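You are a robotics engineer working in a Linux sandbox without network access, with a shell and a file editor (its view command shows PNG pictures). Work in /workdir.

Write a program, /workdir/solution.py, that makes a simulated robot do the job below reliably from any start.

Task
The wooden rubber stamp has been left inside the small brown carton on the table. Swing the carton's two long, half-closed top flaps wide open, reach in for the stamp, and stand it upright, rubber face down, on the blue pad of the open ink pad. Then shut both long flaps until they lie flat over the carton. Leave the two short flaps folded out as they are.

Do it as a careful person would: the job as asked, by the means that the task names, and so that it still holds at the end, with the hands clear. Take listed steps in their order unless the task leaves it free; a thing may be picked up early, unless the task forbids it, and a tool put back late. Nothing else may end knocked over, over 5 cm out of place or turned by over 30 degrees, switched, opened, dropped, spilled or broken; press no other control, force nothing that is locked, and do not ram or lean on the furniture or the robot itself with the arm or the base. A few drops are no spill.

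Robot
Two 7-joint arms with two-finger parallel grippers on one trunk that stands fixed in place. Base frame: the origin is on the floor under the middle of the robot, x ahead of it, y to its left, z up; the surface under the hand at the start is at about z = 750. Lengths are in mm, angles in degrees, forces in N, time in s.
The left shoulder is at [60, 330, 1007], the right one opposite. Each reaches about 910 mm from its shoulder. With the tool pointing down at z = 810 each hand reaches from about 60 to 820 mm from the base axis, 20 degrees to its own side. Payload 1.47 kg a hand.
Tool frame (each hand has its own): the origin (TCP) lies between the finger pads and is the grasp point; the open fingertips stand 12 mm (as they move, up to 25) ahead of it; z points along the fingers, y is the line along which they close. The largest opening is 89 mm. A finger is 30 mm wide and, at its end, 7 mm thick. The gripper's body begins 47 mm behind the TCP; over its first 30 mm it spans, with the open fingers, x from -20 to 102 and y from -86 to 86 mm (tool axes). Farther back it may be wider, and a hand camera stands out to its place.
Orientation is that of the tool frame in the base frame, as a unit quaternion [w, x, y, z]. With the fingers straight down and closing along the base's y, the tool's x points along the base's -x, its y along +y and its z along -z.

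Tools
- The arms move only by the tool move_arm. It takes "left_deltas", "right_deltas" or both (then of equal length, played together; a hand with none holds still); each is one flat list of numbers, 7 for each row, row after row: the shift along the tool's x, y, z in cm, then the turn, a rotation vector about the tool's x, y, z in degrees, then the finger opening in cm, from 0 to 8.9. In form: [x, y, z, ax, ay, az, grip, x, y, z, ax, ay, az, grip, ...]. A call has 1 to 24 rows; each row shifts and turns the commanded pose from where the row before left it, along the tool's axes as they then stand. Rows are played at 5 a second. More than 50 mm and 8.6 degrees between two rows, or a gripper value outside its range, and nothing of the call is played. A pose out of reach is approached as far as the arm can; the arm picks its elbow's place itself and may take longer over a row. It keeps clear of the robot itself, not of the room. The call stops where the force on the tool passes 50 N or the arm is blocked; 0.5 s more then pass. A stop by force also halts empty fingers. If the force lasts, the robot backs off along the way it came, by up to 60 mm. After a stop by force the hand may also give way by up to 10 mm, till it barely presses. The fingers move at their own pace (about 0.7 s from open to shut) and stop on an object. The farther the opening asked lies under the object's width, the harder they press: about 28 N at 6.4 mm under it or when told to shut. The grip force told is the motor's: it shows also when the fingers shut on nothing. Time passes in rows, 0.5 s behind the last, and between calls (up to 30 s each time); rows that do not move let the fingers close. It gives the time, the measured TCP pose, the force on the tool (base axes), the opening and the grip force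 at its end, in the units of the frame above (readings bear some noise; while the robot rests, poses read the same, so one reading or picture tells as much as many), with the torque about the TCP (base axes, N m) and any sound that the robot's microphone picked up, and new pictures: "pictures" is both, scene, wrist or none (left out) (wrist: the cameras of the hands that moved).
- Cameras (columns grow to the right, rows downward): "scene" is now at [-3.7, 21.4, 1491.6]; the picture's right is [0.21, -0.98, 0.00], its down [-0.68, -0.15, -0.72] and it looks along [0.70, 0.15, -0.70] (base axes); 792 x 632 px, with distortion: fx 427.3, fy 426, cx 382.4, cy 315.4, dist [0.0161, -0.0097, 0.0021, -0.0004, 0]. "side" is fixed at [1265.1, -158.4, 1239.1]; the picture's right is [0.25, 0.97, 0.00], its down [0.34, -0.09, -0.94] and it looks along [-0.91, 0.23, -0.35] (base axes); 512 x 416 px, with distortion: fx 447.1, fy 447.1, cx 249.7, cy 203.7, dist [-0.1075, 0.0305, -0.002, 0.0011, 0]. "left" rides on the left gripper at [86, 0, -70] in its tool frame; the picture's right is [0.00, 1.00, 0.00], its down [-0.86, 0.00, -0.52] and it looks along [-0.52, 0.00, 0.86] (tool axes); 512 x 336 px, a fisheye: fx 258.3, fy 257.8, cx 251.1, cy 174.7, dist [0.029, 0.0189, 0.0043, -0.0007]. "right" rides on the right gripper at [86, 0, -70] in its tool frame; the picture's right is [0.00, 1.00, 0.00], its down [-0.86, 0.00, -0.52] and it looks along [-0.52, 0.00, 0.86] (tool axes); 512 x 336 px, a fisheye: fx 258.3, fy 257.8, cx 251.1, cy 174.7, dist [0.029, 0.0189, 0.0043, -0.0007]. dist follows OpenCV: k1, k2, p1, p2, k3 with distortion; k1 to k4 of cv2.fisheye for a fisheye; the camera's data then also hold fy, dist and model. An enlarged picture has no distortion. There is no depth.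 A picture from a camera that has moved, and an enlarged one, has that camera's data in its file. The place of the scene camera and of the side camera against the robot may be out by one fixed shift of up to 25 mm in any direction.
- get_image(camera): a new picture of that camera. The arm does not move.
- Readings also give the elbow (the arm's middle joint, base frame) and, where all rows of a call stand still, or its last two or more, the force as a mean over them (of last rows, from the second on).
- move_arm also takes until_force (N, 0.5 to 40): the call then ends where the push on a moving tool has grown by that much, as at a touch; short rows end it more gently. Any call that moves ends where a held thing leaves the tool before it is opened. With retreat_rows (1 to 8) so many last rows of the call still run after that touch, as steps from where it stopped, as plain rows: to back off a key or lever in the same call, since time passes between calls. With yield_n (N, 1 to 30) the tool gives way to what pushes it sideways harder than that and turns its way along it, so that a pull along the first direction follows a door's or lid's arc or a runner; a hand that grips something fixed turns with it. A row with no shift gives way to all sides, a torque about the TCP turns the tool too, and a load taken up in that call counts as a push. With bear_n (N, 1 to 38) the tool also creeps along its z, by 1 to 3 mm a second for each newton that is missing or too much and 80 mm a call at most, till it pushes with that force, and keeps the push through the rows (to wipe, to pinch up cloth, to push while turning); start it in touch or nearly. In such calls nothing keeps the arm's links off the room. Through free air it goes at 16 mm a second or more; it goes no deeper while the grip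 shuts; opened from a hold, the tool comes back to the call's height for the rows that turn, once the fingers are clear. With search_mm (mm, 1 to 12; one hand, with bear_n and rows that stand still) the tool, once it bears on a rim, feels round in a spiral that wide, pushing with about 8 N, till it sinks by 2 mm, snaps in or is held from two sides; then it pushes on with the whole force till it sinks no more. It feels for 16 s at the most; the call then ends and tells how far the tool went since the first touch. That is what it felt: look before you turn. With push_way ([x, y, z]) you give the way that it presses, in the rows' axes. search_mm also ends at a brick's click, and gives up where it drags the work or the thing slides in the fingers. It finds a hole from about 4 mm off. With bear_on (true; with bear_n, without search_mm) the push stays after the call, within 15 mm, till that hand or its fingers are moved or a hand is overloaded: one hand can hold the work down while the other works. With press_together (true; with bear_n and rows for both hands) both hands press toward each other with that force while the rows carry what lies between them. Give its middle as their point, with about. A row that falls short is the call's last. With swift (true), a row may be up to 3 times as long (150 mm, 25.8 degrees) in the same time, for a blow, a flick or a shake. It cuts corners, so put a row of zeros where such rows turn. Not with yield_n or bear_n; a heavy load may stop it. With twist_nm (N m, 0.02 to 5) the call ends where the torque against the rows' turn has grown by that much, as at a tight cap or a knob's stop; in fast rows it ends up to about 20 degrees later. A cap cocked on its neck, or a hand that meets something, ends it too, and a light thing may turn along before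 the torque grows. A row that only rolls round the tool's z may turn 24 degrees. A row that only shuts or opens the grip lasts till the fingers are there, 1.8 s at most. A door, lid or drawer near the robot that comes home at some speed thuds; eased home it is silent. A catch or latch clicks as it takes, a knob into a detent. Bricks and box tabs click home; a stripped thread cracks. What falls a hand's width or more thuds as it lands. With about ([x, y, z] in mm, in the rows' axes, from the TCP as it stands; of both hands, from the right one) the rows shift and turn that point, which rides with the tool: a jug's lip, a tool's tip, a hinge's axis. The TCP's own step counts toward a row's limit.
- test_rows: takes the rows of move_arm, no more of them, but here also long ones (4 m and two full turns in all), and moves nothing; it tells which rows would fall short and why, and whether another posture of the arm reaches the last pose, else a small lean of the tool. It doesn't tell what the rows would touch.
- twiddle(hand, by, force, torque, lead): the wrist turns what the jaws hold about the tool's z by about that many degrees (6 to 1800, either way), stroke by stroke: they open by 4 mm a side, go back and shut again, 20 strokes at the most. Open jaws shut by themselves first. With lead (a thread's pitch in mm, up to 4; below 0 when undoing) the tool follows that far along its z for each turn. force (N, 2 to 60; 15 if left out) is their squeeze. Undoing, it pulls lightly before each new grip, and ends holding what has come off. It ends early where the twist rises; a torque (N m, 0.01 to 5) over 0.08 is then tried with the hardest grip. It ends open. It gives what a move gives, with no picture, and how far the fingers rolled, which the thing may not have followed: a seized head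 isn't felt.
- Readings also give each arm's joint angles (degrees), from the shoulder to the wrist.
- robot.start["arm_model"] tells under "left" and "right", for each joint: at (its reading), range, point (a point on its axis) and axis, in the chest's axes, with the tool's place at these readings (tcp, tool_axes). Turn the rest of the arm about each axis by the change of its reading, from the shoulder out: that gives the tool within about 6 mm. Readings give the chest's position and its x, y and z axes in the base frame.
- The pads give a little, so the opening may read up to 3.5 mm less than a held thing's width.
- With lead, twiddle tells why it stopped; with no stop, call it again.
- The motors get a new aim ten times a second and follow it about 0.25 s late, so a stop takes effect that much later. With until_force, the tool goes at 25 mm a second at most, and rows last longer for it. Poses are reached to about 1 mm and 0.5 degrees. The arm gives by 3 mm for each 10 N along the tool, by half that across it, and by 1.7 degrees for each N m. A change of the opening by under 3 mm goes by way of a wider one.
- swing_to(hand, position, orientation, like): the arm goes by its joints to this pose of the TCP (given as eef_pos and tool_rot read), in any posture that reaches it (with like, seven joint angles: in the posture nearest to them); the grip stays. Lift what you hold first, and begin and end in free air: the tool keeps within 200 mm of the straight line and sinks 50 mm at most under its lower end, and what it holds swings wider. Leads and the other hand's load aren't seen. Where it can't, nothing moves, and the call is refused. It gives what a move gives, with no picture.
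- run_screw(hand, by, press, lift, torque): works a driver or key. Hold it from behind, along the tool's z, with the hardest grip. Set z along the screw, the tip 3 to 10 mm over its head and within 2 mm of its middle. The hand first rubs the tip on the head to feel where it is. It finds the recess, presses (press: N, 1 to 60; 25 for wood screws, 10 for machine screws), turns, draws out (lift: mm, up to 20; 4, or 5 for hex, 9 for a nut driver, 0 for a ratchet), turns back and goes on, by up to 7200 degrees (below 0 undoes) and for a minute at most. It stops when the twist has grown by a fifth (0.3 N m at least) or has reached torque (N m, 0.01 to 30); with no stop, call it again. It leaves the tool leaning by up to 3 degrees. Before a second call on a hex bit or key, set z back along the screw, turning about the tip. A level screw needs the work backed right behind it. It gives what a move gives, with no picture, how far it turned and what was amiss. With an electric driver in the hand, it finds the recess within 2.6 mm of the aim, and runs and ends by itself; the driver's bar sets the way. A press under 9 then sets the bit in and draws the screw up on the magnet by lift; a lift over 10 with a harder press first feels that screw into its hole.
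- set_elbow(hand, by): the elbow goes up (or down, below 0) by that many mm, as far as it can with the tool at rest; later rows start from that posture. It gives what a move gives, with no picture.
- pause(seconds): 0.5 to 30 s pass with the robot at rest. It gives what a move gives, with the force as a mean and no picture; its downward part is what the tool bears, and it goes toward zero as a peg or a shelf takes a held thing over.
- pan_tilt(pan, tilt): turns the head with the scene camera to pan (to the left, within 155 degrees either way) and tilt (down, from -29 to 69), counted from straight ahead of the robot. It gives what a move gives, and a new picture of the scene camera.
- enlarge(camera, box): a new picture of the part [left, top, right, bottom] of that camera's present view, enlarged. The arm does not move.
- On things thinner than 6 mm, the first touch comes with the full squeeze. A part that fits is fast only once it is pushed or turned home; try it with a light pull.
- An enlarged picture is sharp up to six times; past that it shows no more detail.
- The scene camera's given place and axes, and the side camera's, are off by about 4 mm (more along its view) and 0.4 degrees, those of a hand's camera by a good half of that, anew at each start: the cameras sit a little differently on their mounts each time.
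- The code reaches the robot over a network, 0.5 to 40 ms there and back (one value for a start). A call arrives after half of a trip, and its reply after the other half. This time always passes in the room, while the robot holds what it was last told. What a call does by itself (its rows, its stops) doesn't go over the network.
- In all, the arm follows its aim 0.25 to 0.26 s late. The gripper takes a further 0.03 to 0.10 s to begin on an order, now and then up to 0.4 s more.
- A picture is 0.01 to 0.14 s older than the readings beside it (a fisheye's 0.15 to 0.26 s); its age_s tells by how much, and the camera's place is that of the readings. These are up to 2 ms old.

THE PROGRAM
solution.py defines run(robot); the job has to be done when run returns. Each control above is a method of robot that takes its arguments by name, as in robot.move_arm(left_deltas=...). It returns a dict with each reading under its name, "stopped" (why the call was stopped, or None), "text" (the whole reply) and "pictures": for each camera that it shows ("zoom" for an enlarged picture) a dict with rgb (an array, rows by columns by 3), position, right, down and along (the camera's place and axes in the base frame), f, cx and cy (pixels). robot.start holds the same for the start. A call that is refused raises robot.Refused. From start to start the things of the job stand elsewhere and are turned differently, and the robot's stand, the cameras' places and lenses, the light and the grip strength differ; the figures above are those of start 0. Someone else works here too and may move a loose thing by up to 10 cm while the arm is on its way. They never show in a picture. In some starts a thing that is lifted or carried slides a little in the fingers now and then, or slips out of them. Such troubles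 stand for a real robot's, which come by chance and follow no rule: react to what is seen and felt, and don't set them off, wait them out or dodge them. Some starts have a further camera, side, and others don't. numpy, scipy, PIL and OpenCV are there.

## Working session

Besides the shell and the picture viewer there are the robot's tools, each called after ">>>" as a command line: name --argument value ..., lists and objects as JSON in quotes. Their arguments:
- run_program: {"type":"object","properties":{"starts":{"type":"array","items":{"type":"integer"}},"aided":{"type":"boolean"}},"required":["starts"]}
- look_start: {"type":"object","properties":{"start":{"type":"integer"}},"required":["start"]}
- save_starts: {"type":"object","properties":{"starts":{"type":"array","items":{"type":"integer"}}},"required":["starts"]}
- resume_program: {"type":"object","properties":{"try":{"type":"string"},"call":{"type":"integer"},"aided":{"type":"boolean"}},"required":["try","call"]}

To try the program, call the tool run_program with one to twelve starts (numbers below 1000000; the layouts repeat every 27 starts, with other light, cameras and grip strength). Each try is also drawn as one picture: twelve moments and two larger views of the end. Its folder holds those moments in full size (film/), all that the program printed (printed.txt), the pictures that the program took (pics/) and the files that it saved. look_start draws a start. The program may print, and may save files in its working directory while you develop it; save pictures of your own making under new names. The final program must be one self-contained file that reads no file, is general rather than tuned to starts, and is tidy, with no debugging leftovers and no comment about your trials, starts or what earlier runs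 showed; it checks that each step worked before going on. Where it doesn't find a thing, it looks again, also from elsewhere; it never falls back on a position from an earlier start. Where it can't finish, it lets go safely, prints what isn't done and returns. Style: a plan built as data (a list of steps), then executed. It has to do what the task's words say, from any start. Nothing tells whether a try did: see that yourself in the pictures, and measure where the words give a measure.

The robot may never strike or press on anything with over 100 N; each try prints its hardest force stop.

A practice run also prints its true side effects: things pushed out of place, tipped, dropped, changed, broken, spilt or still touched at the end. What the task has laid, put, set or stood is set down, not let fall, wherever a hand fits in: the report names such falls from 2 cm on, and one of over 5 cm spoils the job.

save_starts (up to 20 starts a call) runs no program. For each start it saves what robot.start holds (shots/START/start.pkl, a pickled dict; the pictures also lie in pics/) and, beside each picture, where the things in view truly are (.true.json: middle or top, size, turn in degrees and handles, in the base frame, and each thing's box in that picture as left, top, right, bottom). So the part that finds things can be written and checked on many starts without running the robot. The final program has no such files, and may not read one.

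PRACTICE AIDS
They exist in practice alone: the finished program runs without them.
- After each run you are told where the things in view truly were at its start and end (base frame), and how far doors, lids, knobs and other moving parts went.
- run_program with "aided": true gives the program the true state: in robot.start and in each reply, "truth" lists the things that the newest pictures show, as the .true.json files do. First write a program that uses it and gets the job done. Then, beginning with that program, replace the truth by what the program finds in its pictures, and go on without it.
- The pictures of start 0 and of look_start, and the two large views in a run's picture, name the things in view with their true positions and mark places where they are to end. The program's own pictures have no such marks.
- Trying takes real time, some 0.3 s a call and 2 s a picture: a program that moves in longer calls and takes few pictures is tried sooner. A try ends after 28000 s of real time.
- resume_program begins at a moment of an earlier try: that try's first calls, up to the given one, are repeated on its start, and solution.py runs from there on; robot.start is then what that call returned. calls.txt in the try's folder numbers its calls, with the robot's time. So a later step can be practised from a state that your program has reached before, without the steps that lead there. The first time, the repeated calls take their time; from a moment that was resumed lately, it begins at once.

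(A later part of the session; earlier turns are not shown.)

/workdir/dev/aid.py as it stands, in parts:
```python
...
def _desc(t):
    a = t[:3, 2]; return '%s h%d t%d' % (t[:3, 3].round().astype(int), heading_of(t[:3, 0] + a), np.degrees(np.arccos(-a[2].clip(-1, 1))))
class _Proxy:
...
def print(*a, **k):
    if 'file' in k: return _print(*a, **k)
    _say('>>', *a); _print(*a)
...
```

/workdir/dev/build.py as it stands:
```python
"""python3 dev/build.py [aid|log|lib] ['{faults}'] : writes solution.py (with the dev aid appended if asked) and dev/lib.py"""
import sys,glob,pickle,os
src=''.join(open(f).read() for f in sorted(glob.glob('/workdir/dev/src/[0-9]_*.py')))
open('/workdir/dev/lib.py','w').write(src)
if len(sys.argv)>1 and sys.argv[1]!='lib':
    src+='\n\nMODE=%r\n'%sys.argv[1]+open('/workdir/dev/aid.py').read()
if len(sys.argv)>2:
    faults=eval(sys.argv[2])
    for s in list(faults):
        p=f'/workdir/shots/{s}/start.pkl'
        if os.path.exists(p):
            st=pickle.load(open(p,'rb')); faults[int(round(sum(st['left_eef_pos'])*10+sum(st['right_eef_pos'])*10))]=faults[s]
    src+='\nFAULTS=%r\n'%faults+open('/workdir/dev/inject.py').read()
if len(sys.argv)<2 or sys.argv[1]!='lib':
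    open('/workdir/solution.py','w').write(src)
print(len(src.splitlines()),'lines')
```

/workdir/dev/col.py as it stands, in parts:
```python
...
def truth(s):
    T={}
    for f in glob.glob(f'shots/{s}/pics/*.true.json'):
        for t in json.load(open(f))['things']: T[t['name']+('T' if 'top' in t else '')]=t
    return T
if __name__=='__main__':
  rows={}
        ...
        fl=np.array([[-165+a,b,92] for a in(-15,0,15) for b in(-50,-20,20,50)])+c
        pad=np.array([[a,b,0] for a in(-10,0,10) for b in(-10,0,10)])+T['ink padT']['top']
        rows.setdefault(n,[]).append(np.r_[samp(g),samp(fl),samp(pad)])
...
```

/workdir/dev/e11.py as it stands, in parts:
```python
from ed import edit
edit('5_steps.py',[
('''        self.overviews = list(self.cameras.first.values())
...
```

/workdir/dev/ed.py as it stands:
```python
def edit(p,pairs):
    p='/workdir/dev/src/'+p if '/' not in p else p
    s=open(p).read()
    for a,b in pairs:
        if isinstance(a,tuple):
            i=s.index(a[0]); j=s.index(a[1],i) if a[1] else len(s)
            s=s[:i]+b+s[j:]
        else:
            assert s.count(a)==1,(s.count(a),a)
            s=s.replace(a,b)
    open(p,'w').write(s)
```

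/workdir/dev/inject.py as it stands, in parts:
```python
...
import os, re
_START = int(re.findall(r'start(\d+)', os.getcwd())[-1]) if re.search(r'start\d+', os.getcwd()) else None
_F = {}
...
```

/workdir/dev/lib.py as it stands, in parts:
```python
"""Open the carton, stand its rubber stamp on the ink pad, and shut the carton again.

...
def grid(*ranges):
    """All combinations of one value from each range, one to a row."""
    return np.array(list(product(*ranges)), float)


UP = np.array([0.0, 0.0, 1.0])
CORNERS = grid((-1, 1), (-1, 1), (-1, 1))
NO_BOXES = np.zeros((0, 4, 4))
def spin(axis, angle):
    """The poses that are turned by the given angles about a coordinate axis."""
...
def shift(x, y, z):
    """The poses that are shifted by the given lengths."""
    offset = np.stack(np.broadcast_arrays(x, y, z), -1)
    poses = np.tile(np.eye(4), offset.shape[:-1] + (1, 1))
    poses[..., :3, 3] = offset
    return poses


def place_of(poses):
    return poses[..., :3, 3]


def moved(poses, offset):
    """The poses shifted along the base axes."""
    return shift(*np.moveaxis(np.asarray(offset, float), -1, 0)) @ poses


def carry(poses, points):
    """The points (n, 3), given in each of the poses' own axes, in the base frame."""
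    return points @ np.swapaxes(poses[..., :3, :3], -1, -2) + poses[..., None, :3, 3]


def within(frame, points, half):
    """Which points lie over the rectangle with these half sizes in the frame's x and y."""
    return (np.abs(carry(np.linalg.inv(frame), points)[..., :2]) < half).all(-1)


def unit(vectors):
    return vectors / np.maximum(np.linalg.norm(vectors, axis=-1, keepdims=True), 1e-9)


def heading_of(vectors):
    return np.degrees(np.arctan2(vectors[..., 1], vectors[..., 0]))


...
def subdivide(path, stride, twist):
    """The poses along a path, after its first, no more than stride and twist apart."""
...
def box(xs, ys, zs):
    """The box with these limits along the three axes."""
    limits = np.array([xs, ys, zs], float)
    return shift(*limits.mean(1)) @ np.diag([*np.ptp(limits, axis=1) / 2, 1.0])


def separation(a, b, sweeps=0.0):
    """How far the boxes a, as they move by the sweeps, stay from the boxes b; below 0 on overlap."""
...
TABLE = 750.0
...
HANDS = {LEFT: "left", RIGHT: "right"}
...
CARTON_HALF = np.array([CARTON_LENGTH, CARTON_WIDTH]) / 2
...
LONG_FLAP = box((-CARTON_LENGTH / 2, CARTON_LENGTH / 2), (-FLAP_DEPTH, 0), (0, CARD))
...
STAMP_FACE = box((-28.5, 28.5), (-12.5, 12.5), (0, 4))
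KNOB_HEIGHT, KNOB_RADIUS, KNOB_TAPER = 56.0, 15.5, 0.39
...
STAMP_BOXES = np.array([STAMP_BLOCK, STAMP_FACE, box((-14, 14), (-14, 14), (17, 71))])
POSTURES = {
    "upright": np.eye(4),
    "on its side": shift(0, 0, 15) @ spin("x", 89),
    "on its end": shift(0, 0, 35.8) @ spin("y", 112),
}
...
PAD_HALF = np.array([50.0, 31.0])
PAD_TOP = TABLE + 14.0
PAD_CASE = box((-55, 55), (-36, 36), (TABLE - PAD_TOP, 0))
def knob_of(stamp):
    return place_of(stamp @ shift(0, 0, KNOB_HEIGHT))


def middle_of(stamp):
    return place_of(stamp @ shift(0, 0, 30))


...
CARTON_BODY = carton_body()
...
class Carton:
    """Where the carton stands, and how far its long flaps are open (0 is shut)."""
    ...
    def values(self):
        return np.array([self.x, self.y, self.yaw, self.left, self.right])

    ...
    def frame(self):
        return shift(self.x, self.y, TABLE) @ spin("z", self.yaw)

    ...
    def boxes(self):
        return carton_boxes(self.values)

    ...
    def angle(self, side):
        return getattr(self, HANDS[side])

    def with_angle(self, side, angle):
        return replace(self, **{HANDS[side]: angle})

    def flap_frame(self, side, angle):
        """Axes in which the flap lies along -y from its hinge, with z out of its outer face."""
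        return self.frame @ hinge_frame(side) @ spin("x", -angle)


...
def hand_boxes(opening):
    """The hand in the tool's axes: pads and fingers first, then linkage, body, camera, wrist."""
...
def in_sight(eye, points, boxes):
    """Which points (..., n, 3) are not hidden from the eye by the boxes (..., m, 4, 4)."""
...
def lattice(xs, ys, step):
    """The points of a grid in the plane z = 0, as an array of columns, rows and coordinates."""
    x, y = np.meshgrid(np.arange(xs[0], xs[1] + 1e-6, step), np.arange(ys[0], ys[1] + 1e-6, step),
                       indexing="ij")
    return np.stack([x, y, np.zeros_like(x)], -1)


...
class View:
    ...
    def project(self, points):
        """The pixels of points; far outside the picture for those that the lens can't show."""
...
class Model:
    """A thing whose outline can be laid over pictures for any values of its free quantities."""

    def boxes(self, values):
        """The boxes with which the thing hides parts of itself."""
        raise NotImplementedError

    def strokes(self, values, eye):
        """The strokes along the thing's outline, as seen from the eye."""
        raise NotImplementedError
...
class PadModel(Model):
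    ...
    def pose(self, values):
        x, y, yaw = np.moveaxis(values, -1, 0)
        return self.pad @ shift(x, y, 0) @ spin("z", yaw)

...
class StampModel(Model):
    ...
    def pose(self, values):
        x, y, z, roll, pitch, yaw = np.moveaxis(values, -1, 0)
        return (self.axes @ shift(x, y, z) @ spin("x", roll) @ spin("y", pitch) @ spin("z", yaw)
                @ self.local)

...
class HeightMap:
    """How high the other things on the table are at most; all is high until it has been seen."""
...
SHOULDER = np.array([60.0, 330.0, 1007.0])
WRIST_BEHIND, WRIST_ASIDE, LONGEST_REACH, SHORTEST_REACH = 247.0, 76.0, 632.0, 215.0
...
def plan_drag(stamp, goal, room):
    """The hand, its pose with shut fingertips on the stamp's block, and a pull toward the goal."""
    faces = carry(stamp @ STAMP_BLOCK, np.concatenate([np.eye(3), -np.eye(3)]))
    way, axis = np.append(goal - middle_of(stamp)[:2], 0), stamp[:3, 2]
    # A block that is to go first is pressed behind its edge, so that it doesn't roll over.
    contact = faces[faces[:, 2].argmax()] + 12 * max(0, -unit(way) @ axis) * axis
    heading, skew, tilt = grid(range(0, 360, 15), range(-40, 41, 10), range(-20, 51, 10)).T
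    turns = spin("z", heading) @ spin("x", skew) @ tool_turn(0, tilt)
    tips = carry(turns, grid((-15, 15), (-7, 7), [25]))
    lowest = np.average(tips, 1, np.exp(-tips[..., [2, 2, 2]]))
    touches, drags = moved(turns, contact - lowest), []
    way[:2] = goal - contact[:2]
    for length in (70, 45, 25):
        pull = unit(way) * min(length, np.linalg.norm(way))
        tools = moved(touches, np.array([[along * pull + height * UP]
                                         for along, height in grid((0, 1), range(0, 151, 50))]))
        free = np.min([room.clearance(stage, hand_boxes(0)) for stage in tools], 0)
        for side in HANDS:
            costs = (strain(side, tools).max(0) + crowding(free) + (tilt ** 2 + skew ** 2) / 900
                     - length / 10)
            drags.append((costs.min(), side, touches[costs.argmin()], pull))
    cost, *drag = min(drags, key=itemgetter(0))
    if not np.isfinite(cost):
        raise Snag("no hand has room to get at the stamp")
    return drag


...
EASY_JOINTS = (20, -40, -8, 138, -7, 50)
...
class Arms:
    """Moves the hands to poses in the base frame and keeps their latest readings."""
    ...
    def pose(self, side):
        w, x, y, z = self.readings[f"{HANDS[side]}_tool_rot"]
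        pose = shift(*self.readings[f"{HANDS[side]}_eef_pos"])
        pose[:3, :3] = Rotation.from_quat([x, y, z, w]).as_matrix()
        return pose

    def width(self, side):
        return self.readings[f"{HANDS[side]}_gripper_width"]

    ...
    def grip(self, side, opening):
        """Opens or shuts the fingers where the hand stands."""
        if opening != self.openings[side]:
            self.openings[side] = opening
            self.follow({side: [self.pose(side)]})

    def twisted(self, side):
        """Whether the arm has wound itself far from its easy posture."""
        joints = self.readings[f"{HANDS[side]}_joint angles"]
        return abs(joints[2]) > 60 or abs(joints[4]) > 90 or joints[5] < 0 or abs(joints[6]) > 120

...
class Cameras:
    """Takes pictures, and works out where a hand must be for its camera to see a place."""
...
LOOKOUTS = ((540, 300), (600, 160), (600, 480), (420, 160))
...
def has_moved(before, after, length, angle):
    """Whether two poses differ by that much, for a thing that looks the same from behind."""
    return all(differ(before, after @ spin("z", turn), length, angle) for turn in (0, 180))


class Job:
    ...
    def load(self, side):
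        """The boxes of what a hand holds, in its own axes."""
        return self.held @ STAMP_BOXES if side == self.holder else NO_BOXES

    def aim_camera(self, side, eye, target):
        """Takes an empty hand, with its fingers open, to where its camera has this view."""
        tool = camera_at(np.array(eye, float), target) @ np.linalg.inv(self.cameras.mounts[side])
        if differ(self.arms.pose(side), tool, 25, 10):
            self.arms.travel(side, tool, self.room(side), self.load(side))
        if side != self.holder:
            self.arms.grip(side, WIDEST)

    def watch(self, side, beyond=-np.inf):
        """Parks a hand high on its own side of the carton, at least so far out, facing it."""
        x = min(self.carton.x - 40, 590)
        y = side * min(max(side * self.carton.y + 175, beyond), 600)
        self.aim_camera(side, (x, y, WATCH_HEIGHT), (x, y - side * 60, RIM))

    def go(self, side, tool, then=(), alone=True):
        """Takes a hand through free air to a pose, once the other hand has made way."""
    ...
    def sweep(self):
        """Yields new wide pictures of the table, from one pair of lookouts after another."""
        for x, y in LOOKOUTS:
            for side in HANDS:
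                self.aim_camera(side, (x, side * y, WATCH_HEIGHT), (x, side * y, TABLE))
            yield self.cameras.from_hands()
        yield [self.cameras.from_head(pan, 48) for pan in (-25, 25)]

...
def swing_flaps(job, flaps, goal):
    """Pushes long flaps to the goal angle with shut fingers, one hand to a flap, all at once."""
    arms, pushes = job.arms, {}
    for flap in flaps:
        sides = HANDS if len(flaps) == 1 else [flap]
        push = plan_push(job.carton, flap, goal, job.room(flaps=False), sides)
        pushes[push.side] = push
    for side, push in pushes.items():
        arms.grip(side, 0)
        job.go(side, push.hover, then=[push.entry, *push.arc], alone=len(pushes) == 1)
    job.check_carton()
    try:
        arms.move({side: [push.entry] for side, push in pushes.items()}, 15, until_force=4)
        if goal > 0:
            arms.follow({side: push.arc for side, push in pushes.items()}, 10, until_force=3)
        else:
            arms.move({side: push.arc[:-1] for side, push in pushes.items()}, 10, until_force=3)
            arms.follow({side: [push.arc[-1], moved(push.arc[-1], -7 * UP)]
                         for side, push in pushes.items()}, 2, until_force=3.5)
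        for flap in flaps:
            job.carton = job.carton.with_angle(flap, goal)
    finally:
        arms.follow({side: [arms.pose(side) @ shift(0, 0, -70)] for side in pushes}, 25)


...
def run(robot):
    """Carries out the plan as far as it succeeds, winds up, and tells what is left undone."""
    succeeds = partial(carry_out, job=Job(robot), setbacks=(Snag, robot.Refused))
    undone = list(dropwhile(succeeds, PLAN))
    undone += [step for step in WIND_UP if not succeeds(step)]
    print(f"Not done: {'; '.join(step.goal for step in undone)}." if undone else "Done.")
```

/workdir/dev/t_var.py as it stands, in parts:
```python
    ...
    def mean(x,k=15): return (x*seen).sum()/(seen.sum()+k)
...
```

```bash
cd /workdir; export OMP_NUM_THREADS=1 OPENBLAS_NUM_THREADS=1; python3 - <<'E'
import sys; sys.path.insert(0,'dev')
from ed import edit
edit('5_steps.py',[('''    def aim_camera(self, side, eye, target):''','''    def in_turn(self, sides=tuple(HANDS)):
        """The hands in an order that frees each one's way home: the one farther across first."""
        middle = self.carton.y if self.carton else 0.0
        return sorted(sides, key=lambda side: side * (self.arms.pose(side)[1, 3] - middle))

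    def aim_camera(self, side, eye, target):'''),
('''        for x, y in LOOKOUTS:
            for side in HANDS:''','''        for x, y in LOOKOUTS:
            for side in self.in_turn():'''),
('''                for side in HANDS:
                    self.watch(side)''','''                for side in self.in_turn():
                    self.watch(side)'''),
('''    for side, push in pushes.items():
        arms.grip(side, 0)
        job.go(''','''    for side in job.in_turn(pushes):
        push = pushes[side]
        arms.grip(side, 0)
        job.go(''')])
E
python3 dev/build.py lib
cat > dev/mock.py <<'E'
"""kinematic mock: python3 dev/mock.py mode first last   (mode: plain, slip, move)"""
import sys,pickle,glob,time,re,io,contextlib
sys.path.insert(0,'/workdir/dev')
import lib
from lib import *
from col import truth
np.set_printoptions(precision=1,suppress=True,linewidth=200)
MAPS={}
for f in sorted(glob.glob('/workdir/runs/02[4-9]*/ev.pkl')+glob.glob('/workdir/runs/03*/ev.pkl')):
    MAPS.setdefault(int(re.findall(r'start(\d+)',f)[0])%27,[]).append(f)
_M={}
def maps(f):
    if f not in _M: d=pickle.load(open(f,'rb')); _M[f]=(d['tops'],d['bare'])
    return _M[f]
def desc(t):
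    a=t[:3,2]; return '%s h%d t%d'%(t[:3,3].round().astype(int),heading_of(t[:3,0]+a),np.degrees(np.arccos(-a[2].clip(-1,1))))
def gap(a,b):
    if not len(a) or not len(b): return 99.
    ca,cb=carry(a,CORNERS),carry(b,CORNERS)
    i,j=np.nonzero(((ca.min(1)[:,None]<cb.max(1)[None]+1)&(ca.max(1)[:,None]>cb.min(1)[None]-1)).all(-1))
    return separation(a[i],b[j]).min() if len(i) else 99.
class Refused(Exception): pass
class Mock:
    Refused=Refused
    def __init__(s,seed,mode):
        s.rng=r=np.random.default_rng(seed); s.layout=seed%27; s.mode=mode
        s.start=pickle.load(open(f'/workdir/shots/{s.layout}/start.pkl','rb')); T=truth(s.layout)
        c=T['rubber stamp']['centre']; s.carton=Carton(c[0],c[1],0,42,42); p=T['ink padT']; s.pad=shift(*p['top'])@spin('z',p['yaw'])
        s.stamp=s.carton.frame@shift(0,0,4)@spin('z',-90); s.holder=None
        dx,dy=c[0]-650,c[1]+90
        s.stacks=np.array([box((400+dx,505+dx),(355+dy,535+dy),(750,912)),box((670+dx,780+dx),(495+dy,655+dy),(750,951))])
        s.map=maps(MAPS[s.layout][r.integers(len(MAPS[s.layout]))])
        a=Arms(s); s.tool={k:a.pose(k) for k in HANDS}; s.width={k:89. for k in HANDS}; s.mounts=Cameras(s,a).mounts
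        s.bias=r.normal(0,1.8,2); s.n=0; s.log=[]; s.notes=[]; s.stopped=None
        s.slips=r.integers(1,3) if mode=='slip' else 0; s.move_at=r.integers(15,75) if mode=='move' else 1e9
    def note(s,t): s.notes.append('%d:%s'%(s.n,t)); s.log.append('   !! '+t)
    def noisy(s,pose,k=1.): return moved(pose,(*(s.bias+s.rng.normal(0,1.2*k,2)),0))@np.eye(4)
    def reply(s,**k):
        s.n+=1; d={'stopped':None,'text':''}
        for side,h in HANDS.items():
            x,y,z,w=Rotation.from_matrix(s.tool[side][:3,:3]).as_quat()
            d.update({h+'_tool_rot':[w,x,y,z],h+'_eef_pos':place_of(s.tool[side]),h+'_gripper_width':s.width[side],h+'_joint angles':[*EASY_JOINTS,0],h+'_elbow':[0,0,1300]})
        if s.n>=s.move_at: s.shove()
        return {**d,**k}
    def hands(s): return np.concatenate([s.tool[k]@hand_boxes(s.width[k]) for k in HANDS])
    def shove(s):
        what=s.rng.choice(['pad','pad','stamp','carton'])
        for _ in range(50):
            d=np.append(unit(s.rng.normal(size=2))*s.rng.uniform(30,100),0); turn=spin('z',s.rng.uniform(-25,25))
            if what=='pad':
                p=moved(s.pad,d)@turn; b=(p@box((-56,56),(-37,110),(-13,2)))[None]
                if gap(b,np.concatenate([s.carton.boxes,s.stacks]))>5 and s.stamp[2,3]<760: s.pad=p; break
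            elif what=='stamp' and not s.holder and s.stamp[2,3]<760:
                p=moved(s.stamp,d)@turn
                if within(s.carton.frame,place_of(p)[None],CARTON_HALF).all() and gap(p@STAMP_BOXES,np.concatenate([s.carton.boxes[1:],s.hands()]))>2: s.stamp=p; break
            elif what=='carton' and not s.holder and s.stamp[2,3]<760:
                c=replace(s.carton,x=s.carton.x+d[0],y=s.carton.y+d[1],yaw=s.rng.uniform(-20,20))
                if gap(c.boxes,np.concatenate([s.stacks,s.hands(),[s.pad@box((-56,56),(-37,110),(-13,2))]]))>15:
                    s.stamp=c.frame@np.linalg.inv(s.carton.frame)@s.stamp; s.carton=c; break
        else: return
        s.move_at=1e9; s.log.append('   ** shove %s %s'%(what,d)); s.notes.append('(%d shove %s)'%(s.n,what))
    def drop(s):
        at=middle_of(s.stamp); s.width[s.holder]=0.; s.holder=None; r=s.rng
        inside=within(s.carton.frame,at[None],CARTON_HALF).all()
        for k in range(500):
            post=list(POSTURES.values())[r.choice(3,p=(.25,.65,.1))]
            xy=at[:2]+r.normal(0,18+k/4,2); p=shift(*xy,TABLE)
            if within(s.carton.frame,place_of(p)[None],CARTON_HALF).all(): p=moved(p,4*UP)
            st=p@spin('z',r.uniform(0,360))@post; st=moved(st,(place_of(p)-middle_of(st))*(1,1,0))
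            if gap(st@STAMP_BOXES,np.concatenate([s.carton.boxes[1:],[s.pad@PAD_CASE],s.stacks,s.hands()]))>0.5: break
        s.stamp=st; s.log.append('   ** drop to %s %s'%(middle_of(st),st[:3,2])); s.notes.append('(%d drop %s)'%(s.n,'in' if p[2,3]>751 else 'out'))
    def contacts(s,side):
        """pushes flaps; returns name and depth of the worst rigid contact"""
        hand=s.tool[side]@hand_boxes(s.width[side]); mine=hand
        if s.holder==side: mine=np.concatenate([hand,s.stamp@STAMP_BOXES])
        worst=[]
        for flap in HANDS:
            slab=lambda a:(s.carton.flap_frame(flap,a)@LONG_FLAP)[None]
            a0=s.carton.angle(flap); g=gap(mine,slab(a0))
            if g<0:
                for da in np.ravel([(k,-k) for k in np.arange(.5,14,.5)]):
                    if 0<=a0+da<=170 and gap(mine,slab(a0+da))>=0:
                        s.carton=s.carton.with_angle(flap,a0+da)
                        if s.width[side]>5 or gap(hand[:4],slab(a0))>=0: s.grazed+=abs(da)
                        break
                else: worst.append((g,'flap'))
        table=box((0,2000),(-2000,2000),(0,TABLE))[None]
        for name,b in (('body',s.carton.frame@CARTON_BODY),('pad',(s.pad@PAD_CASE)[None]),('stack',s.stacks),('table',table),('hand',s.tool[-side]@hand_boxes(s.width[-side]))):
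            worst.append((gap(hand,b),'hand-'+name))
            if s.holder==side: worst.append((gap(s.stamp@STAMP_BOXES[:2],b)+.3,'load-'+name))
        if not s.holder: worst.append((gap(hand,s.stamp@STAMP_BOXES[:2]),'hand-block')); 
        if not s.holder:
            k=carry(np.linalg.inv(hand),knob_of(s.stamp)[None])[:,0]; half=np.linalg.norm(hand[:,:3,:3],axis=1)
            worst.append((np.linalg.norm(((np.abs(k)-1).clip(0)*half),axis=1).min()-KNOB_RADIUS+2,'hand-knob'))
        return min(worst)
    def set_grip(s,side,w):
        if s.holder==side:
            if w<30: return
            s.holder=None; low=carry(s.stamp@STAMP_BOXES[:2],CORNERS)[...,2].min()
            on=within(s.pad,place_of(s.stamp)[None],PAD_HALF).all(); ground=PAD_TOP if on else TABLE+4*within(s.carton.frame,place_of(s.stamp)[None],CARTON_HALF).all()
            if low-ground>4: s.note('FALL %.0f'%(low-ground))
            post=min(POSTURES.values(),key=lambda p:abs(p[2,2]-s.stamp[2,2]))
            yaw=max(range(0,360),key=lambda a:np.trace((spin('z',a)@post)[:3,:3].T@s.stamp[:3,:3]))
            alt=max(range(0,360),key=lambda a:np.trace((spin('z',a)@post@spin('z',180))[:3,:3].T@s.stamp[:3,:3]))
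            st=max((shift(0,0,ground)@spin('z',yaw)@post,shift(0,0,ground)@spin('z',alt)@post@spin('z',180)),key=lambda p:np.trace(p[:3,:3].T@s.stamp[:3,:3]))
            s.stamp=moved(st,(middle_of(s.stamp)-middle_of(st))*(1,1,0))
        elif w<30<s.width[side] and not s.holder:
            k=carry(np.linalg.inv(s.tool[side]),knob_of(s.stamp)[None])[0]
            if abs(k[0])<13 and abs(k[1])<s.width[side]/2 and -12<k[2]<22:
                s.stamp=moved(s.stamp,-k[1]*s.tool[side][:3,1]*(1,1,0)); s.holder=side; s.held=np.linalg.inv(s.tool[side])@s.stamp; s.width[side]=31.; return
        s.width[side]=w
    def rows(s,kw):
        return {side:np.reshape(kw[h+'_deltas'],(-1,7)) for side,h in HANDS.items() if h+'_deltas' in kw}
    def step(s,t,row,k=1):
        o=shift(*row[:3]*10/k); o[:3,:3]=Rotation.from_rotvec(row[3:6]/k,degrees=True).as_matrix(); return t@o
    def reach(s,side,t):
        along=t[:3,2]; arm=place_of(t)-WRIST_BEHIND*along-SHOULDER*(1,side,1); ahead=arm@along
        return 200<np.hypot(ahead,np.linalg.norm(arm-ahead*along)-WRIST_ASIDE)<640
    def test_rows(s,**kw):
        for side,rows in s.rows(kw).items():
            t=s.tool[side]
            for row in rows:
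                t=s.step(t,row)
                if not s.reach(side,t): s.log.append('   short '+desc(t)); return s.reply(text='short')
        return s.reply()
    def move_arm(s,pictures=None,until_force=None,bear_n=None,push_way=None,**kw):
        rows=s.rows(kw); stop=None; s.grazed=0; hit=set()
        for side,rr in rows.items():
            assert len(rr)<=24 and np.linalg.norm(rr[:,:3],axis=1).max()<=5.001 and np.linalg.norm(rr[:,3:6],axis=1).max()<=8.6
        for i in range(len(next(iter(rows.values())))):
            for side,rr in rows.items():
                row=rr[i]; s.set_grip(side,row[6]*10); t0=s.tool[side]; t1=s.step(t0,row)
                if not s.reach(side,t1): s.note('UNREACHED '+desc(t1)); return s.reply()
                if bear_n:
                    s.stamp=moved(s.stamp,(place_of(t1)-place_of(t0))*(1,1,0)); s.tool[side]=t1; continue
                for t in subdivide([t0,t1],5 if min(t0[2,3],t1[2,3])<1000 else 50,8):
                    before=s.tool[side],s.stamp; s.tool[side]=t
                    if s.holder==side: s.stamp=t@s.held
                    g,name=s.contacts(side)
                    if g<0:
                        if until_force and g<getattr(s,'last_g',0)-.01: stop='force '+name; s.tool[side]=subdivide([before[0],t],.5,8)[0]; s.stamp=s.tool[side]@s.held if s.holder==side else s.stamp
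                        if stop:
                            for u in subdivide([before[0],t],.5,8):
                                s.tool[side]=u
                                if s.holder==side: s.stamp=u@s.held
                                g=s.contacts(side)[0]
                                if g<0: break
                            s.last_g=g; break
                        if not until_force and g<-1.5 and name not in hit: hit.add(name); s.note('HIT %s %.0f %s'%(name,g,desc(t)))
                    s.last_g=min(g,0)
                if stop: break
                if s.holder==side and s.slips and s.stamp[2,3]>790 and s.rng.random()<.06: s.slips-=1; s.drop()
            if stop: break
        if s.grazed>4: s.note('graze %.0f'%s.grazed)
        s.log.append(' %d %s %s'%(s.n,' | '.join('%s %s w%.0f'%(HANDS[k][0],desc(s.tool[k]),s.width[k]) for k in rows),stop or ''))
        return s.reply(stopped=stop)
    def swing_to(s,hand,position,orientation,like):
        side=1 if hand=='left' else -1; w,x,y,z=orientation; t=shift(*position); t[:3,:3]=Rotation.from_quat([x,y,z,w]).as_matrix(); s.tool[side]=t
        if s.holder==side: s.stamp=t@s.held
        s.log.append(' %d swing %s'%(s.n,desc(t))); return s.reply()
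    def pic(s,name):
        p=dict(s.start['pictures'][name])
        if name in HANDS.values():
            side=1 if name=='left' else -1; c=s.tool[side]@s.mounts[side]; p.update(position=c[:3,3],right=c[:3,0],down=c[:3,1],along=c[:3,2])
        return p
    def get_image(s,camera): return s.reply(pictures={camera:s.pic(camera)})
    def enlarge(s,camera,box): return s.reply(pictures={'zoom':dict(s.pic(camera),box=box)})
    def pan_tilt(s,pan,tilt): return s.reply(pictures={'scene':s.pic('scene')})
    # ---- vision
    def seen(s,view,points,more=NO_BOXES):
        px=view.project(points); b=view.picture.get('box',(0,0,*view.size))
        hands=[h for h in s.hands() if np.abs(carry(np.linalg.inv(h),view.eye[None])).max()>1.2]
        return (in_sight(view.eye,points,np.concatenate([s.carton.boxes,s.stacks,hands,more]))&(px>b[:2]).all(1)&(px<b[2:]).all(1)).mean()
    def pad_seen(s,view): return s.seen(view,carry(s.pad,lattice((-48,48),(-28,28),8).reshape(-1,3)+UP),s.stamp@STAMP_BOXES)
    def stamp_seen(s,view): return s.seen(view,carry(s.stamp,np.concatenate([grid((-25,0,25),(-10,10),[12]),grid((-8,8),(-8,8),(50,62))])))
    def install(s):
        def carton(base,flaps,k=1):
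            c=s.carton; n=s.bias+s.rng.normal(0,1.5*k,2); c=replace(base,x=c.x+n[0],y=c.y+n[1],yaw=c.yaw+s.rng.normal(0,.4*k))
            for f in flaps: c=c.with_angle(f,float(np.clip(round(s.carton.angle(f)+s.rng.normal(0,1.7)),0,170)))
            return c
        lib.spot_carton=lambda views,c,reach:carton(c,(),3)
        lib.fit_carton=lambda views,c,flaps:carton(c,flaps)
        lib.spot_pad=lambda views,area:s.noisy(s.pad,2) if any(s.pad_seen(v)>.4 for v in views) and all(a<x<b for x,(a,b) in zip(s.pad[:2,3],area)) else None
        lib.fit_pad=lambda view,pad:s.noisy(s.pad)@spin('z',s.rng.normal(0,.8)) if s.pad_seen(view)>.25 and not has_moved(pad,s.pad,14,15) else None
        def find(view,near,reach,grounds,screens):
            if np.abs(knob_of(s.stamp)-near)[:2].max()<reach and s.stamp_seen(view)>.55: return s.rng.uniform(.3,.45),s.noisy(s.stamp,.5)
            return .1,None
        lib.find_stamp=find
        lib.track_stamp=lambda view,stamp,screens:s.noisy(s.stamp,.4) if s.stamp_seen(view)>.5 and not has_moved(stamp,s.stamp,12,12) else None
        lib.fit_held_stamp=lambda views,stamp,tool,screens:s.noisy(s.stamp,.5) if s.stamp_seen(views[0])>.3 else None
        lib.spot_blobs=lambda view,colour,area,level,size:[np.append(middle_of(s.stamp)[:2]+s.rng.normal(0,8,2),level)] if s.stamp_seen(view)>.5 else []
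        def carve(h,*a): h.tops,h.bare=s.map
        lib.HeightMap.carve=carve
        lib.print=lambda t:(s.log.append('>> '+t),t!='Done.' and s.notes.append('%d:%s'%(s.n,t.split(': ',1)[-1])))
    def verdict(s):
        ok=s.stamp[2,2]>.99 and within(s.pad,carry(s.stamp@STAMP_FACE,CORNERS),PAD_HALF).all() and max(s.carton.left,s.carton.right)<6 and not s.holder
        return 'ok' if ok else 'FAIL'
if __name__=='__main__':
    mode=sys.argv[1]; seeds=range(int(sys.argv[2]),int(sys.argv[3])) if len(sys.argv)>3 else [int(sys.argv[2])]
    for seed in seeds:
        m=Mock(seed,mode); m.install(); t=time.time()
        try: lib.run(m)
        except Exception:
            import traceback; m.notes.append('CRASH '+traceback.format_exc()[-400:])
        notes=[]; 
        for n in m.notes:
            if not notes or n.split(':',1)[-1]!=notes[-1].split(':',1)[-1]: notes.append(n)
        print(mode,seed,'L%d'%m.layout,m.verdict(),m.n,'%.0fs'%(time.time()-t),'; '.join(notes)[:420],flush=True)
        if len(seeds)==1: print('\n'.join(m.log))
E
python3 dev/mock.py plain 19 | head -80
```

```text
1779 lines
plain 19 L19 ok 148 21s 
 0 swing [ 497  300 1108] h0 t30
 1 swing [ 497 -300 1108] h0 t30
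 5 r [ 554 -297 1097] h2 t32 w89 
 7 l [ 553   15 1097] h-2 t32 w89 
 11 l [ 559  322 1069] h0 t31 w89 
 15 l [ 553   18 1097] h-2 t32 w89 
 18 l [ 553   18 1097] h-2 t32 w0 
 20 r [ 554 -408 1097] h2 t32 w89 
 22 l [ 600 -137  998] h0 t34 w0 
 25 l [ 641 -137  941] h0 t34 w0 
 26 l [642  27 929] h0 t34 w0 
 27 l [642  27 929] h0 t34 w0 
 28 l [602  27 986] h0 t34 w0 
 30 l [ 553   19 1097] h-2 t32 w0 
 31 l [ 553   19 1097] h-2 t32 w89 
 33 r [ 554 -292 1097] h2 t32 w89 
 36 r [ 554 -292 1097] h2 t32 w0 
 38 l [ 553  131 1097] h-2 t32 w89 
 40 r [ 608 -140 1001] h0 t25 w0 
 43 r [ 638 -140  937] h0 t25 w0 
 44 r [ 638 -306  929] h0 t25 w0 
 45 r [ 638 -306  929] h0 t25 w0 
 46 r [ 608 -305  992] h0 t25 w0 
 48 r [ 554 -295 1097] h2 t32 w0 
 49 r [ 554 -295 1097] h2 t32 w89 
 51 l [ 553   17 1097] h-2 t32 w89 
 55 r [ 554 -390 1097] h2 t32 w89 
 57 l [ 615 -119  965] h-30 t31 w89 
 60 l [ 646 -138  965] h-9 t29 w89 
 61 l [ 646 -138  965] h-9 t29 w48 
 65 l [ 646 -138  860] h-10 t29 w48 
 67 l [ 646 -137  815] h-10 t29 w48 
 68 l [ 646 -137  815] h-10 t29 w31 
 69 l [ 646 -138  965] h-10 t29 w31 
 71 l [600 325 979] h-80 t29 w31 
 72 l [600 325 874] h-80 t29 w31 
 74 l [601 323 841] h-80 t29 w31 
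 75 l [601 323 825] h-80 t29 w31 force load-pad
 76 l [601 323 825] h-80 t29 w52 
 77 l [600 325 979] h-80 t29 w52 
 79 l [568 341 979] h-30 t31 w52 
 80 l [568 341 979] h-30 t31 w89 
 83 r [ 554 -294 1097] h2 t32 w89 
 85 l [ 553   18 1097] h-2 t32 w89 
 88 r [ 554 -294 1097] h2 t32 w0 
 90 r [ 619 -386  912] h74 t55 w0 
 91 l [ 553   18 1097] h-2 t32 w0 
 93 l [621 108 913] h-75 t55 w0 
 96 l [636  53 873] h-75 t54 w0 | r [ 634 -330  871] h74 t55 w0 
 97 l [635 -52 971] h-75 t54 w0 | r [ 634 -225  971] h74 t55 w0 
 98 l [ 621    3 1011] h-75 t54 w0 | r [ 619 -281 1011] h74 t55 w0 
 100 l [ 553   18 1097] h-2 t32 w0 
 101 l [ 553   18 1097] h-2 t32 w89 
 103 r [ 554 -293 1097] h2 t32 w0 
 104 r [ 554 -293 1097] h2 t32 w89 
 107 l [ 553   18 1097] h-2 t32 w0 
 109 r [ 554 -396 1097] h2 t32 w89 
 111 l [ 597  -56 1037] h0 t35 w0 
 114 l [637 -56 979] h0 t35 w0 
 115 l [ 637 -120  929] h0 t35 w0 
 116 l [ 637 -125  914] h0 t35 w0 force flap
 117 l [ 597 -125  971] h0 t35 w0 
 119 l [ 553   19 1097] h-2 t32 w0 
 120 l [ 553   19 1097] h-2 t32 w89 
 122 r [ 554 -293 1097] h2 t32 w89 
 125 r [ 554 -293 1097] h2 t32 w0 
 127 l [ 553  123 1097] h-2 t32 w89 
 129 r [ 603 -217 1037] h0 t35 w0 
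 132 r [ 643 -217  979] h0 t35 w0 
 133 r [ 643 -153  929] h0 t35 w0 
 134 r [ 643 -148  913] h0 t35 w0 force flap
 135 r [ 603 -148  971] h0 t35 w0 
 137 r [ 554 -291 1097] h2 t32 w0 
 138 r [ 554 -291 1097] h2 t32 w89 
 140 l [ 553   20 1097] h-2 t32 w89 
 144 l [564 321 979] h0 t31 w89 
 146 l [ 564  321 1050] h0 t31 w89 
 147 r [ 554 -291 1097] h2 t32 w89 
>> Done.
```

```bash
cd /workdir; export OMP_NUM_THREADS=1 OPENBLAS_NUM_THREADS=1; mkdir -p /tmp/mk; (python3 dev/mock.py plain 100 208 > /tmp/mk/plain.txt 2>&1 & python3 dev/mock.py move 300 381 > /tmp/mk/move.txt 2>&1; wait); echo done
```

```text
Still running in the background as job /tmp/bash_jobs.1000/070d5957ea86 (pid 16195).
```

```bash
cd /tmp/mk; wc -l *.txt; awk 'NF>6' plain.txt | cut -c1-330; echo; grep -v 'shove [a-z]*)$' move.txt | awk 'NF>6' | cut -c1-330
```

```text
  33 move.txt
  48 plain.txt
  81 total

move 300 L3 ok 189 59s (59 shove pad); 81:the ink pad isn't seen where it was
move 301 L4 ok 159 25s (41 shove pad); 78:the ink pad isn't seen where it was
move 303 L6 ok 168 23s (43 shove carton); 43:the carton has moved
move 304 L7 FAIL 248 123s (54 shove pad); 75:the ink pad isn't seen where it was; 104:force hand-stack; 248:stand the stamp on the ink pad; shut both long flaps; leave the stamp standing on the ink pad.
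move 305 L8 ok 155 25s (57 shove pad); 74:the ink pad isn't seen where it was
move 307 L10 ok 165 24s (19 shove stamp); 77:the ink pad isn't seen where it was
move 308 L11 ok 165 25s (22 shove carton); 25:the carton has moved
move 310 L13 ok 167 27s (63 shove stamp); 80:the ink pad isn't seen where it was
move 312 L15 FAIL 255 183s (47 shove stamp); 69:force hand-knob; 255:stand the stamp on the ink pad; shut both long flaps; leave the stamp standing on the ink pad.
move 315 L18 ok 171 24s (46 shove pad); 75:the ink pad isn't seen where it was
move 316 L19 ok 178 58s (32 shove carton); 127:graze 21
move 319 L22 ok 159 22s (26 shove pad); 75:the ink pad isn't seen where it was
move 320 L23 ok 158 24s (32 shove pad); 74:the ink pad isn't seen where it was
move 321 L24 ok 176 26s (54 shove pad); 78:the ink pad isn't seen where it was
move 322 L25 ok 165 23s (25 shove pad); 78:the ink pad isn't seen where it was
move 323 L26 ok 165 23s (24 shove carton); 25:the carton has moved
move 324 L0 ok 162 30s (69 shove stamp); 69:the stamp isn't seen where it was
move 329 L5 ok 163 22s (35 shove pad); 75:the ink pad isn't seen where it was
move 332 L8 ok 174 26s (22 shove pad); 75:the ink pad isn't seen where it was
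```

```bash
cd /workdir; export OMP_NUM_THREADS=1 OPENBLAS_NUM_THREADS=1; python3 dev/mock.py move 304 | sed -n '1p;36,120p' | cut -c1-140
```

```text
move 304 L7 FAIL 248 200s (54 shove pad); 75:the ink pad isn't seen where it was; 104:force hand-stack; 248:stand the stamp on the ink pad; 
 69 l [645 -91 965] h0 t30 w31 
 71 l [598 153 979] h-27 t30 w31 
 72 l [598 153 874] h-27 t30 w31 
 74 l [598 153 979] h-27 t30 w31 
>> stand the stamp on the ink pad: the ink pad isn't seen where it was
 76 l [566 168 950] h-29 t31 w31 
 79 l [586 261 965] h0 t30 w31 
 80 l [586 261 860] h0 t30 w31 
 82 l [587 261 827] h0 t30 w31 
 83 l [587 261 811] h0 t30 w31 force load-table
 84 l [587 261 811] h0 t30 w52 
 85 l [586 261 965] h0 t29 w52 
 87 l [553 259 966] h0 t31 w52 
 88 l [553 259 966] h0 t31 w89 
 91 l [553 260 966] h0 t31 w89 
 94 l [582 133 950] h-29 t31 w89 
 97 l [588 263 961] h-39 t40 w89 
 98 l [588 263 961] h-39 t40 w48 
 100 l [588 263 856] h-40 t40 w48 
 102 l [587 264 828] h-40 t40 w48 force hand-stack
 103 l [588 263 961] h-40 t40 w48 
>> stand the stamp on the ink pad: force hand-stack
 105 l [559 279 966] h-29 t31 w48 
 106 l [559 279 966] h-29 t31 w89 
 109 l [588 264 961] h-39 t40 w89 
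 110 l [588 264 961] h-39 t40 w48 
 112 l [588 264 856] h-40 t40 w48 
 114 l [587 264 828] h-40 t40 w48 force hand-stack
 115 l [588 264 961] h-40 t40 w48 
>> stand the stamp on the ink pad: force hand-stack
 117 l [559 280 966] h-29 t31 w48 
 118 l [559 280 966] h-29 t31 w89 
 121 l [587 264 961] h-39 t40 w89 
 122 l [587 264 961] h-39 t40 w48 
 124 l [587 264 856] h-40 t40 w48 
 126 l [587 263 827] h-40 t40 w48 force hand-stack
 127 l [587 264 961] h-40 t40 w48 
>> stand the stamp on the ink pad: force hand-stack
 129 l [557 280 966] h-29 t31 w48 
 130 l [557 280 966] h-29 t31 w89 
 133 l [587 263 961] h-39 t40 w89 
 134 l [587 263 961] h-39 t40 w48 
 136 l [587 263 856] h-40 t40 w48 
 138 l [587 262 827] h-40 t40 w48 force hand-stack
 139 l [587 263 961] h-40 t40 w48 
>> stand the stamp on the ink pad: force hand-stack
 141 l [557 279 966] h-29 t31 w48 
 142 l [557 279 966] h-29 t31 w89 
 145 l [588 263 961] h-39 t40 w89 
 146 l [588 263 961] h-39 t40 w48 
 148 l [588 263 856] h-40 t40 w48 
 150 l [588 264 827] h-40 t40 w48 force hand-stack
 151 l [588 263 961] h-40 t40 w48 
>> stand the stamp on the ink pad: force hand-stack
 153 l [559 279 966] h-29 t31 w48 
 154 l [559 279 966] h-29 t31 w89 
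 157 l [553 260 966] h0 t31 w89 
 160 l [580 136 950] h-29 t31 w89 
 163 l [587 263 961] h-39 t40 w89 
 164 l [587 263 961] h-39 t40 w48 
 166 l [587 263 856] h-40 t40 w48 
 168 l [588 264 827] h-40 t40 w48 force hand-stack
 169 l [587 263 961] h-40 t40 w48 
>> stand the stamp on the ink pad: force hand-stack
 171 l [558 279 966] h-29 t31 w48 
 172 l [558 279 966] h-29 t31 w89 
 175 l [587 264 961] h-39 t40 w89 
 176 l [587 264 961] h-39 t40 w48 
 178 l [587 264 856] h-40 t40 w48 
 180 l [588 263 827] h-40 t40 w48 force hand-stack
 181 l [587 264 961] h-40 t40 w48 
>> stand the stamp on the ink pad: force hand-stack
 183 l [558 279 966] h-29 t31 w48 
 184 l [558 279 966] h-29 t31 w89 
 187 l [587 263 961] h-39 t40 w89 
 188 l [587 263 961] h-39 t40 w48 
 190 l [587 263 856] h-40 t40 w48 
 192 l [587 264 828] h-40 t40 w48 force hand-stack
 193 l [587 263 961] h-40 t40 w48 
>> stand the stamp on the ink pad: force hand-stack
 195 l [558 279 966] h-29 t31 w48 
 196 l [558 279 966] h-29 t31 w89 
 199 l [588 263 961] h-39 t40 w89 
 200 l [588 263 961] h-39 t40 w48 
 202 l [588 263 856] h-40 t40 w48 
```

```bash
cd /workdir; export OMP_NUM_THREADS=1 OPENBLAS_NUM_THREADS=1; python3 dev/mock.py move 312 | sed -n '1p;24,90p' | cut -c1-140
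```

```text
move 312 L15 FAIL 255 309s (47 shove stamp); 69:force hand-knob; 255:stand the stamp on the ink pad; shut both long flaps; leave the stamp s
 46 l [611  79 992] h0 t24 w0 
   ** shove stamp [-81.3 -42.8   0. ]
 48 l [ 553   67 1097] h-2 t32 w0 
 49 l [ 553   67 1097] h-2 t32 w89 
 51 r [ 554 -245 1097] h2 t32 w89 
 55 r [ 554 -339 1097] h2 t32 w89 
 57 l [615 -68 965] h-29 t31 w89 
 60 l [ 537 -112  969] h-29 t31 w89 
 62 r [ 554 -339 1097] h2 t32 w0 
 64 l [ 553  226 1097] h-2 t32 w89 
 66 r [ 558 -125  949] h-41 t22 w0 
 67 r [ 558 -125  851] h-41 t22 w0 force hand-knob
 68 r [ 558 -125 1001] h-41 t22 w0 
>> stand the stamp on the ink pad: force hand-knob
 70 r [ 554 -382 1097] h2 t32 w0 
 71 r [ 554 -382 1097] h2 t32 w89 
 73 l [ 535 -111  969] h-29 t31 w89 
 75 r [ 554 -382 1097] h2 t32 w0 
 77 l [ 553  245 1097] h-2 t32 w89 
 79 r [ 559 -128  949] h-26 t22 w0 
 80 r [ 559 -128  851] h-26 t22 w0 force hand-knob
 81 r [ 559 -128 1001] h-26 t22 w0 
>> stand the stamp on the ink pad: force hand-knob
 83 r [ 554 -382 1097] h2 t32 w0 
 84 r [ 554 -382 1097] h2 t32 w89 
 86 l [ 537 -111  969] h-29 t31 w89 
 88 r [ 554 -382 1097] h2 t32 w0 
 90 l [ 553  244 1097] h-2 t32 w89 
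 92 r [ 558 -128  949] h-26 t22 w0 
 93 r [ 558 -128  851] h-26 t22 w0 force hand-knob
 94 r [ 558 -128 1001] h-26 t22 w0 
>> stand the stamp on the ink pad: force hand-knob
 96 r [ 554 -382 1097] h2 t32 w0 
 97 r [ 554 -382 1097] h2 t32 w89 
 99 l [ 536 -112  969] h-29 t31 w89 
 101 r [ 554 -382 1097] h2 t32 w0 
 103 l [ 553  250 1097] h-2 t32 w89 
 105 r [ 561 -130  951] h-21 t27 w0 
 106 r [ 561 -130  853] h-21 t27 w0 force hand-knob
 107 r [ 561 -130 1003] h-21 t27 w0 
>> stand the stamp on the ink pad: force hand-knob
 109 r [ 554 -383 1097] h2 t32 w0 
 110 r [ 554 -383 1097] h2 t32 w89 
 112 l [ 535 -112  969] h-29 t31 w89 
 114 r [ 554 -383 1097] h2 t32 w0 
 116 l [ 553  245 1097] h-2 t32 w89 
 118 r [ 558 -127  949] h-26 t22 w0 
 119 r [ 558 -127  851] h-26 t22 w0 force hand-knob
 120 r [ 558 -127 1001] h-26 t22 w0 
>> stand the stamp on the ink pad: force hand-knob
 122 r [ 554 -382 1097] h2 t32 w0 
 123 r [ 554 -382 1097] h2 t32 w89 
 125 l [ 536 -111  969] h-29 t31 w89 
 127 r [ 554 -382 1097] h2 t32 w0 
 129 l [ 553  244 1097] h-2 t32 w89 
 131 r [ 557 -129  949] h-26 t22 w0 
 132 r [ 557 -129  851] h-26 t22 w0 force hand-knob
 133 r [ 557 -129 1001] h-26 t22 w0 
>> stand the stamp on the ink pad: force hand-knob
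 135 r [ 554 -383 1097] h2 t32 w0 
 136 r [ 554 -383 1097] h2 t32 w89 
 138 l [ 535 -112  969] h-29 t31 w89 
 141 l [ 536 -111  969] h-29 t31 w89 
 143 r [ 554 -383 1097] h2 t32 w0 
 145 l [ 553  245 1097] h-2 t32 w89 
 147 r [ 558 -127  949] h-26 t22 w0 
 148 r [ 558 -127  851] h-26 t22 w0 force hand-knob
```

```bash
cd /tmp/mk; wc -l *.txt; awk 'NF>6' plain.txt | cut -c1-330; echo; tail -n +34 move.txt | grep -v 'shove [a-z]*)$' | grep -v -E 'ok [0-9]+ [0-9]+s \([0-9]+ shove [a-z]+\); [0-9]+:the (ink pad|stamp|carton) (isn.t seen where it was|has moved)$' | awk 'NF>6' | cut -c1-330
```

```text
  55 move.txt
  84 plain.txt
 139 total

move 344 L20 FAIL 300 129s (56 shove carton); 73:the carton has moved; 111:force hand-stack; 300:stand the stamp on the ink pad; shut both long flaps; leave the stamp standing on the ink pad.
move 350 L26 FAIL 268 187s (73 shove stamp); 74:the stamp isn't seen where it was; 85:force hand-knob; 268:stand the stamp on the ink pad; shut both long flaps; leave the stamp standing on the ink pad.
```

```bash
cd /workdir; export OMP_NUM_THREADS=1 OPENBLAS_NUM_THREADS=1; python3 - <<'E'
import json,glob,pickle,numpy as np
seen={}
for f in glob.glob('shots/0/pics/*.true.json')+glob.glob('shots/13/pics/*.true.json')+glob.glob('shots/8/pics/*.true.json'):
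    d=json.load(open(f)); d=d if isinstance(d,list) else d.get('things',d)
    for t in d:
        if t['name']=='notebook': seen[tuple(t['centre'])]=(t['size'],t['yaw'])
for k in sorted(seen,key=lambda k:(k[0]//150,k[1]//300,k[2]))[::3]: print(k,seen[k])
d=pickle.load(open('runs/027_start1087/ev.pkl','rb')); t=d['tops']
np.set_printoptions(linewidth=250)
print('y',np.arange(250,700,20)); 
for i in range(8,60,2): print(250+10*i,((t[i,95:140:2]-750)/10).astype(int))
E
```

```text
(448.0, 455.0, 896.0) ([104.0, 150.0, 7.0], -86.0)
(452.0, 445.0, 877.0) ([104.0, 150.0, 7.0], -85.0)
(453.0, 457.0, 903.0) ([104.0, 150.0, 7.0], -87.0)
y [250 270 290 310 330 350 370 390 410 430 450 470 490 510 530 550 570 590 610 630 650 670 690]
330 [0 0 0 0 0 0 0 0 0 0 0 0 0 0 0 0 0 0 0 0 0 0 0]
350 [ 0  0  0  0  0  0  0  0 11 11 11  7  5  0  0  0  0  0  0  0  0  0  0]
370 [ 0  0  0  0  0  0 22 22 22 22 22 20 19 17 15  0  0  0  0  0  0  0  0]
390 [ 0  0  0  0  0  0 22 22 22 22 22 20 19 17 15 12 10  7  0  0  0  0  0]
410 [ 0  0  0  0  0  0 22 22 22 22 22 20 19 17 15 13 10  7  0  0  0  0  0]
430 [ 0  0  0  0  0  0 22 22 22 22 22 20 19 17 15 13 10  7  0  0  0  0  0]
450 [ 0  0  0  0  0  0  0 22 22 22 22 20 19 17 16 13 10  7  5  0  0  0  0]
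470 [ 0  0  0  0  0  0  0 22 22 22 22 20 19 17 16 13 10  7  5  0  0  0  0]
490 [ 0  0  0  0  0  0  0 22 22 22 22 20 19 17 16 13 10  7  5  0  0  0  0]
510 [ 0  0  0  0  0  0  0  0 21 21  0  0  0 14 14 13 10  7  5  0  0  0  0]
530 [0 0 0 0 0 0 0 0 0 0 0 0 0 0 0 0 0 0 0 0 0 0 0]
550 [0 0 0 0 0 0 0 0 0 0 0 0 0 0 0 0 0 0 0 0 0 0 0]
570 [0 0 0 0 0 0 0 0 0 0 0 0 0 0 0 0 0 0 0 0 0 0 0]
590 [0 0 0 0 0 0 0 0 0 0 0 0 0 0 0 0 0 0 0 0 0 0 0]
610 [0 0 0 0 0 0 0 0 0 0 0 0 0 0 0 0 0 0 0 0 0 0 0]
630 [0 0 0 0 0 0 0 0 0 0 0 0 0 0 0 0 0 0 0 0 0 0 0]
650 [0 0 0 0 0 0 0 0 0 0 0 0 0 0 0 0 0 0 0 0 0 0 0]
670 [0 0 0 0 0 0 0 0 0 0 0 0 0 0 0 0 0 0 0 0 0 0 0]
690 [ 0  0  0  0  0  0  0  0  0  0  0  0  0  0  0  0  0  0  0  0  0 17 17]
710 [ 0  0  0  0  0  0  0  0  0  0  0  0  0  0  0  0  0 21 21 21 19 18 17]
730 [ 0  0  0  0  0  0  0  0  0  0  0  0  0  0  0  0  0 21 21 21 19 18 17]
750 [ 0  0  0  0  0  0  0  0  0  0  0  0  0  0  0  0  0 21 21 21 19 18 16]
770 [ 0  0  8  8  7  6  5  0  0  0  0  0  0  0  0  0  0  0  0  0 17 17 16]
790 [ 0  0  8  8  7  6  5  0  0  0  0  0  0  0  0  0  0  0  0  0 17 17 16]
810 [ 0  0  8  8  7  6  5  0  0  0  0  0  0  0  0  0  0  0  0  0 17 17 16]
830 [ 0  0  7  7  7  6  5  0  0  0  0  0  0  0  0  0  0  0  0  0 16 16 16]
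```

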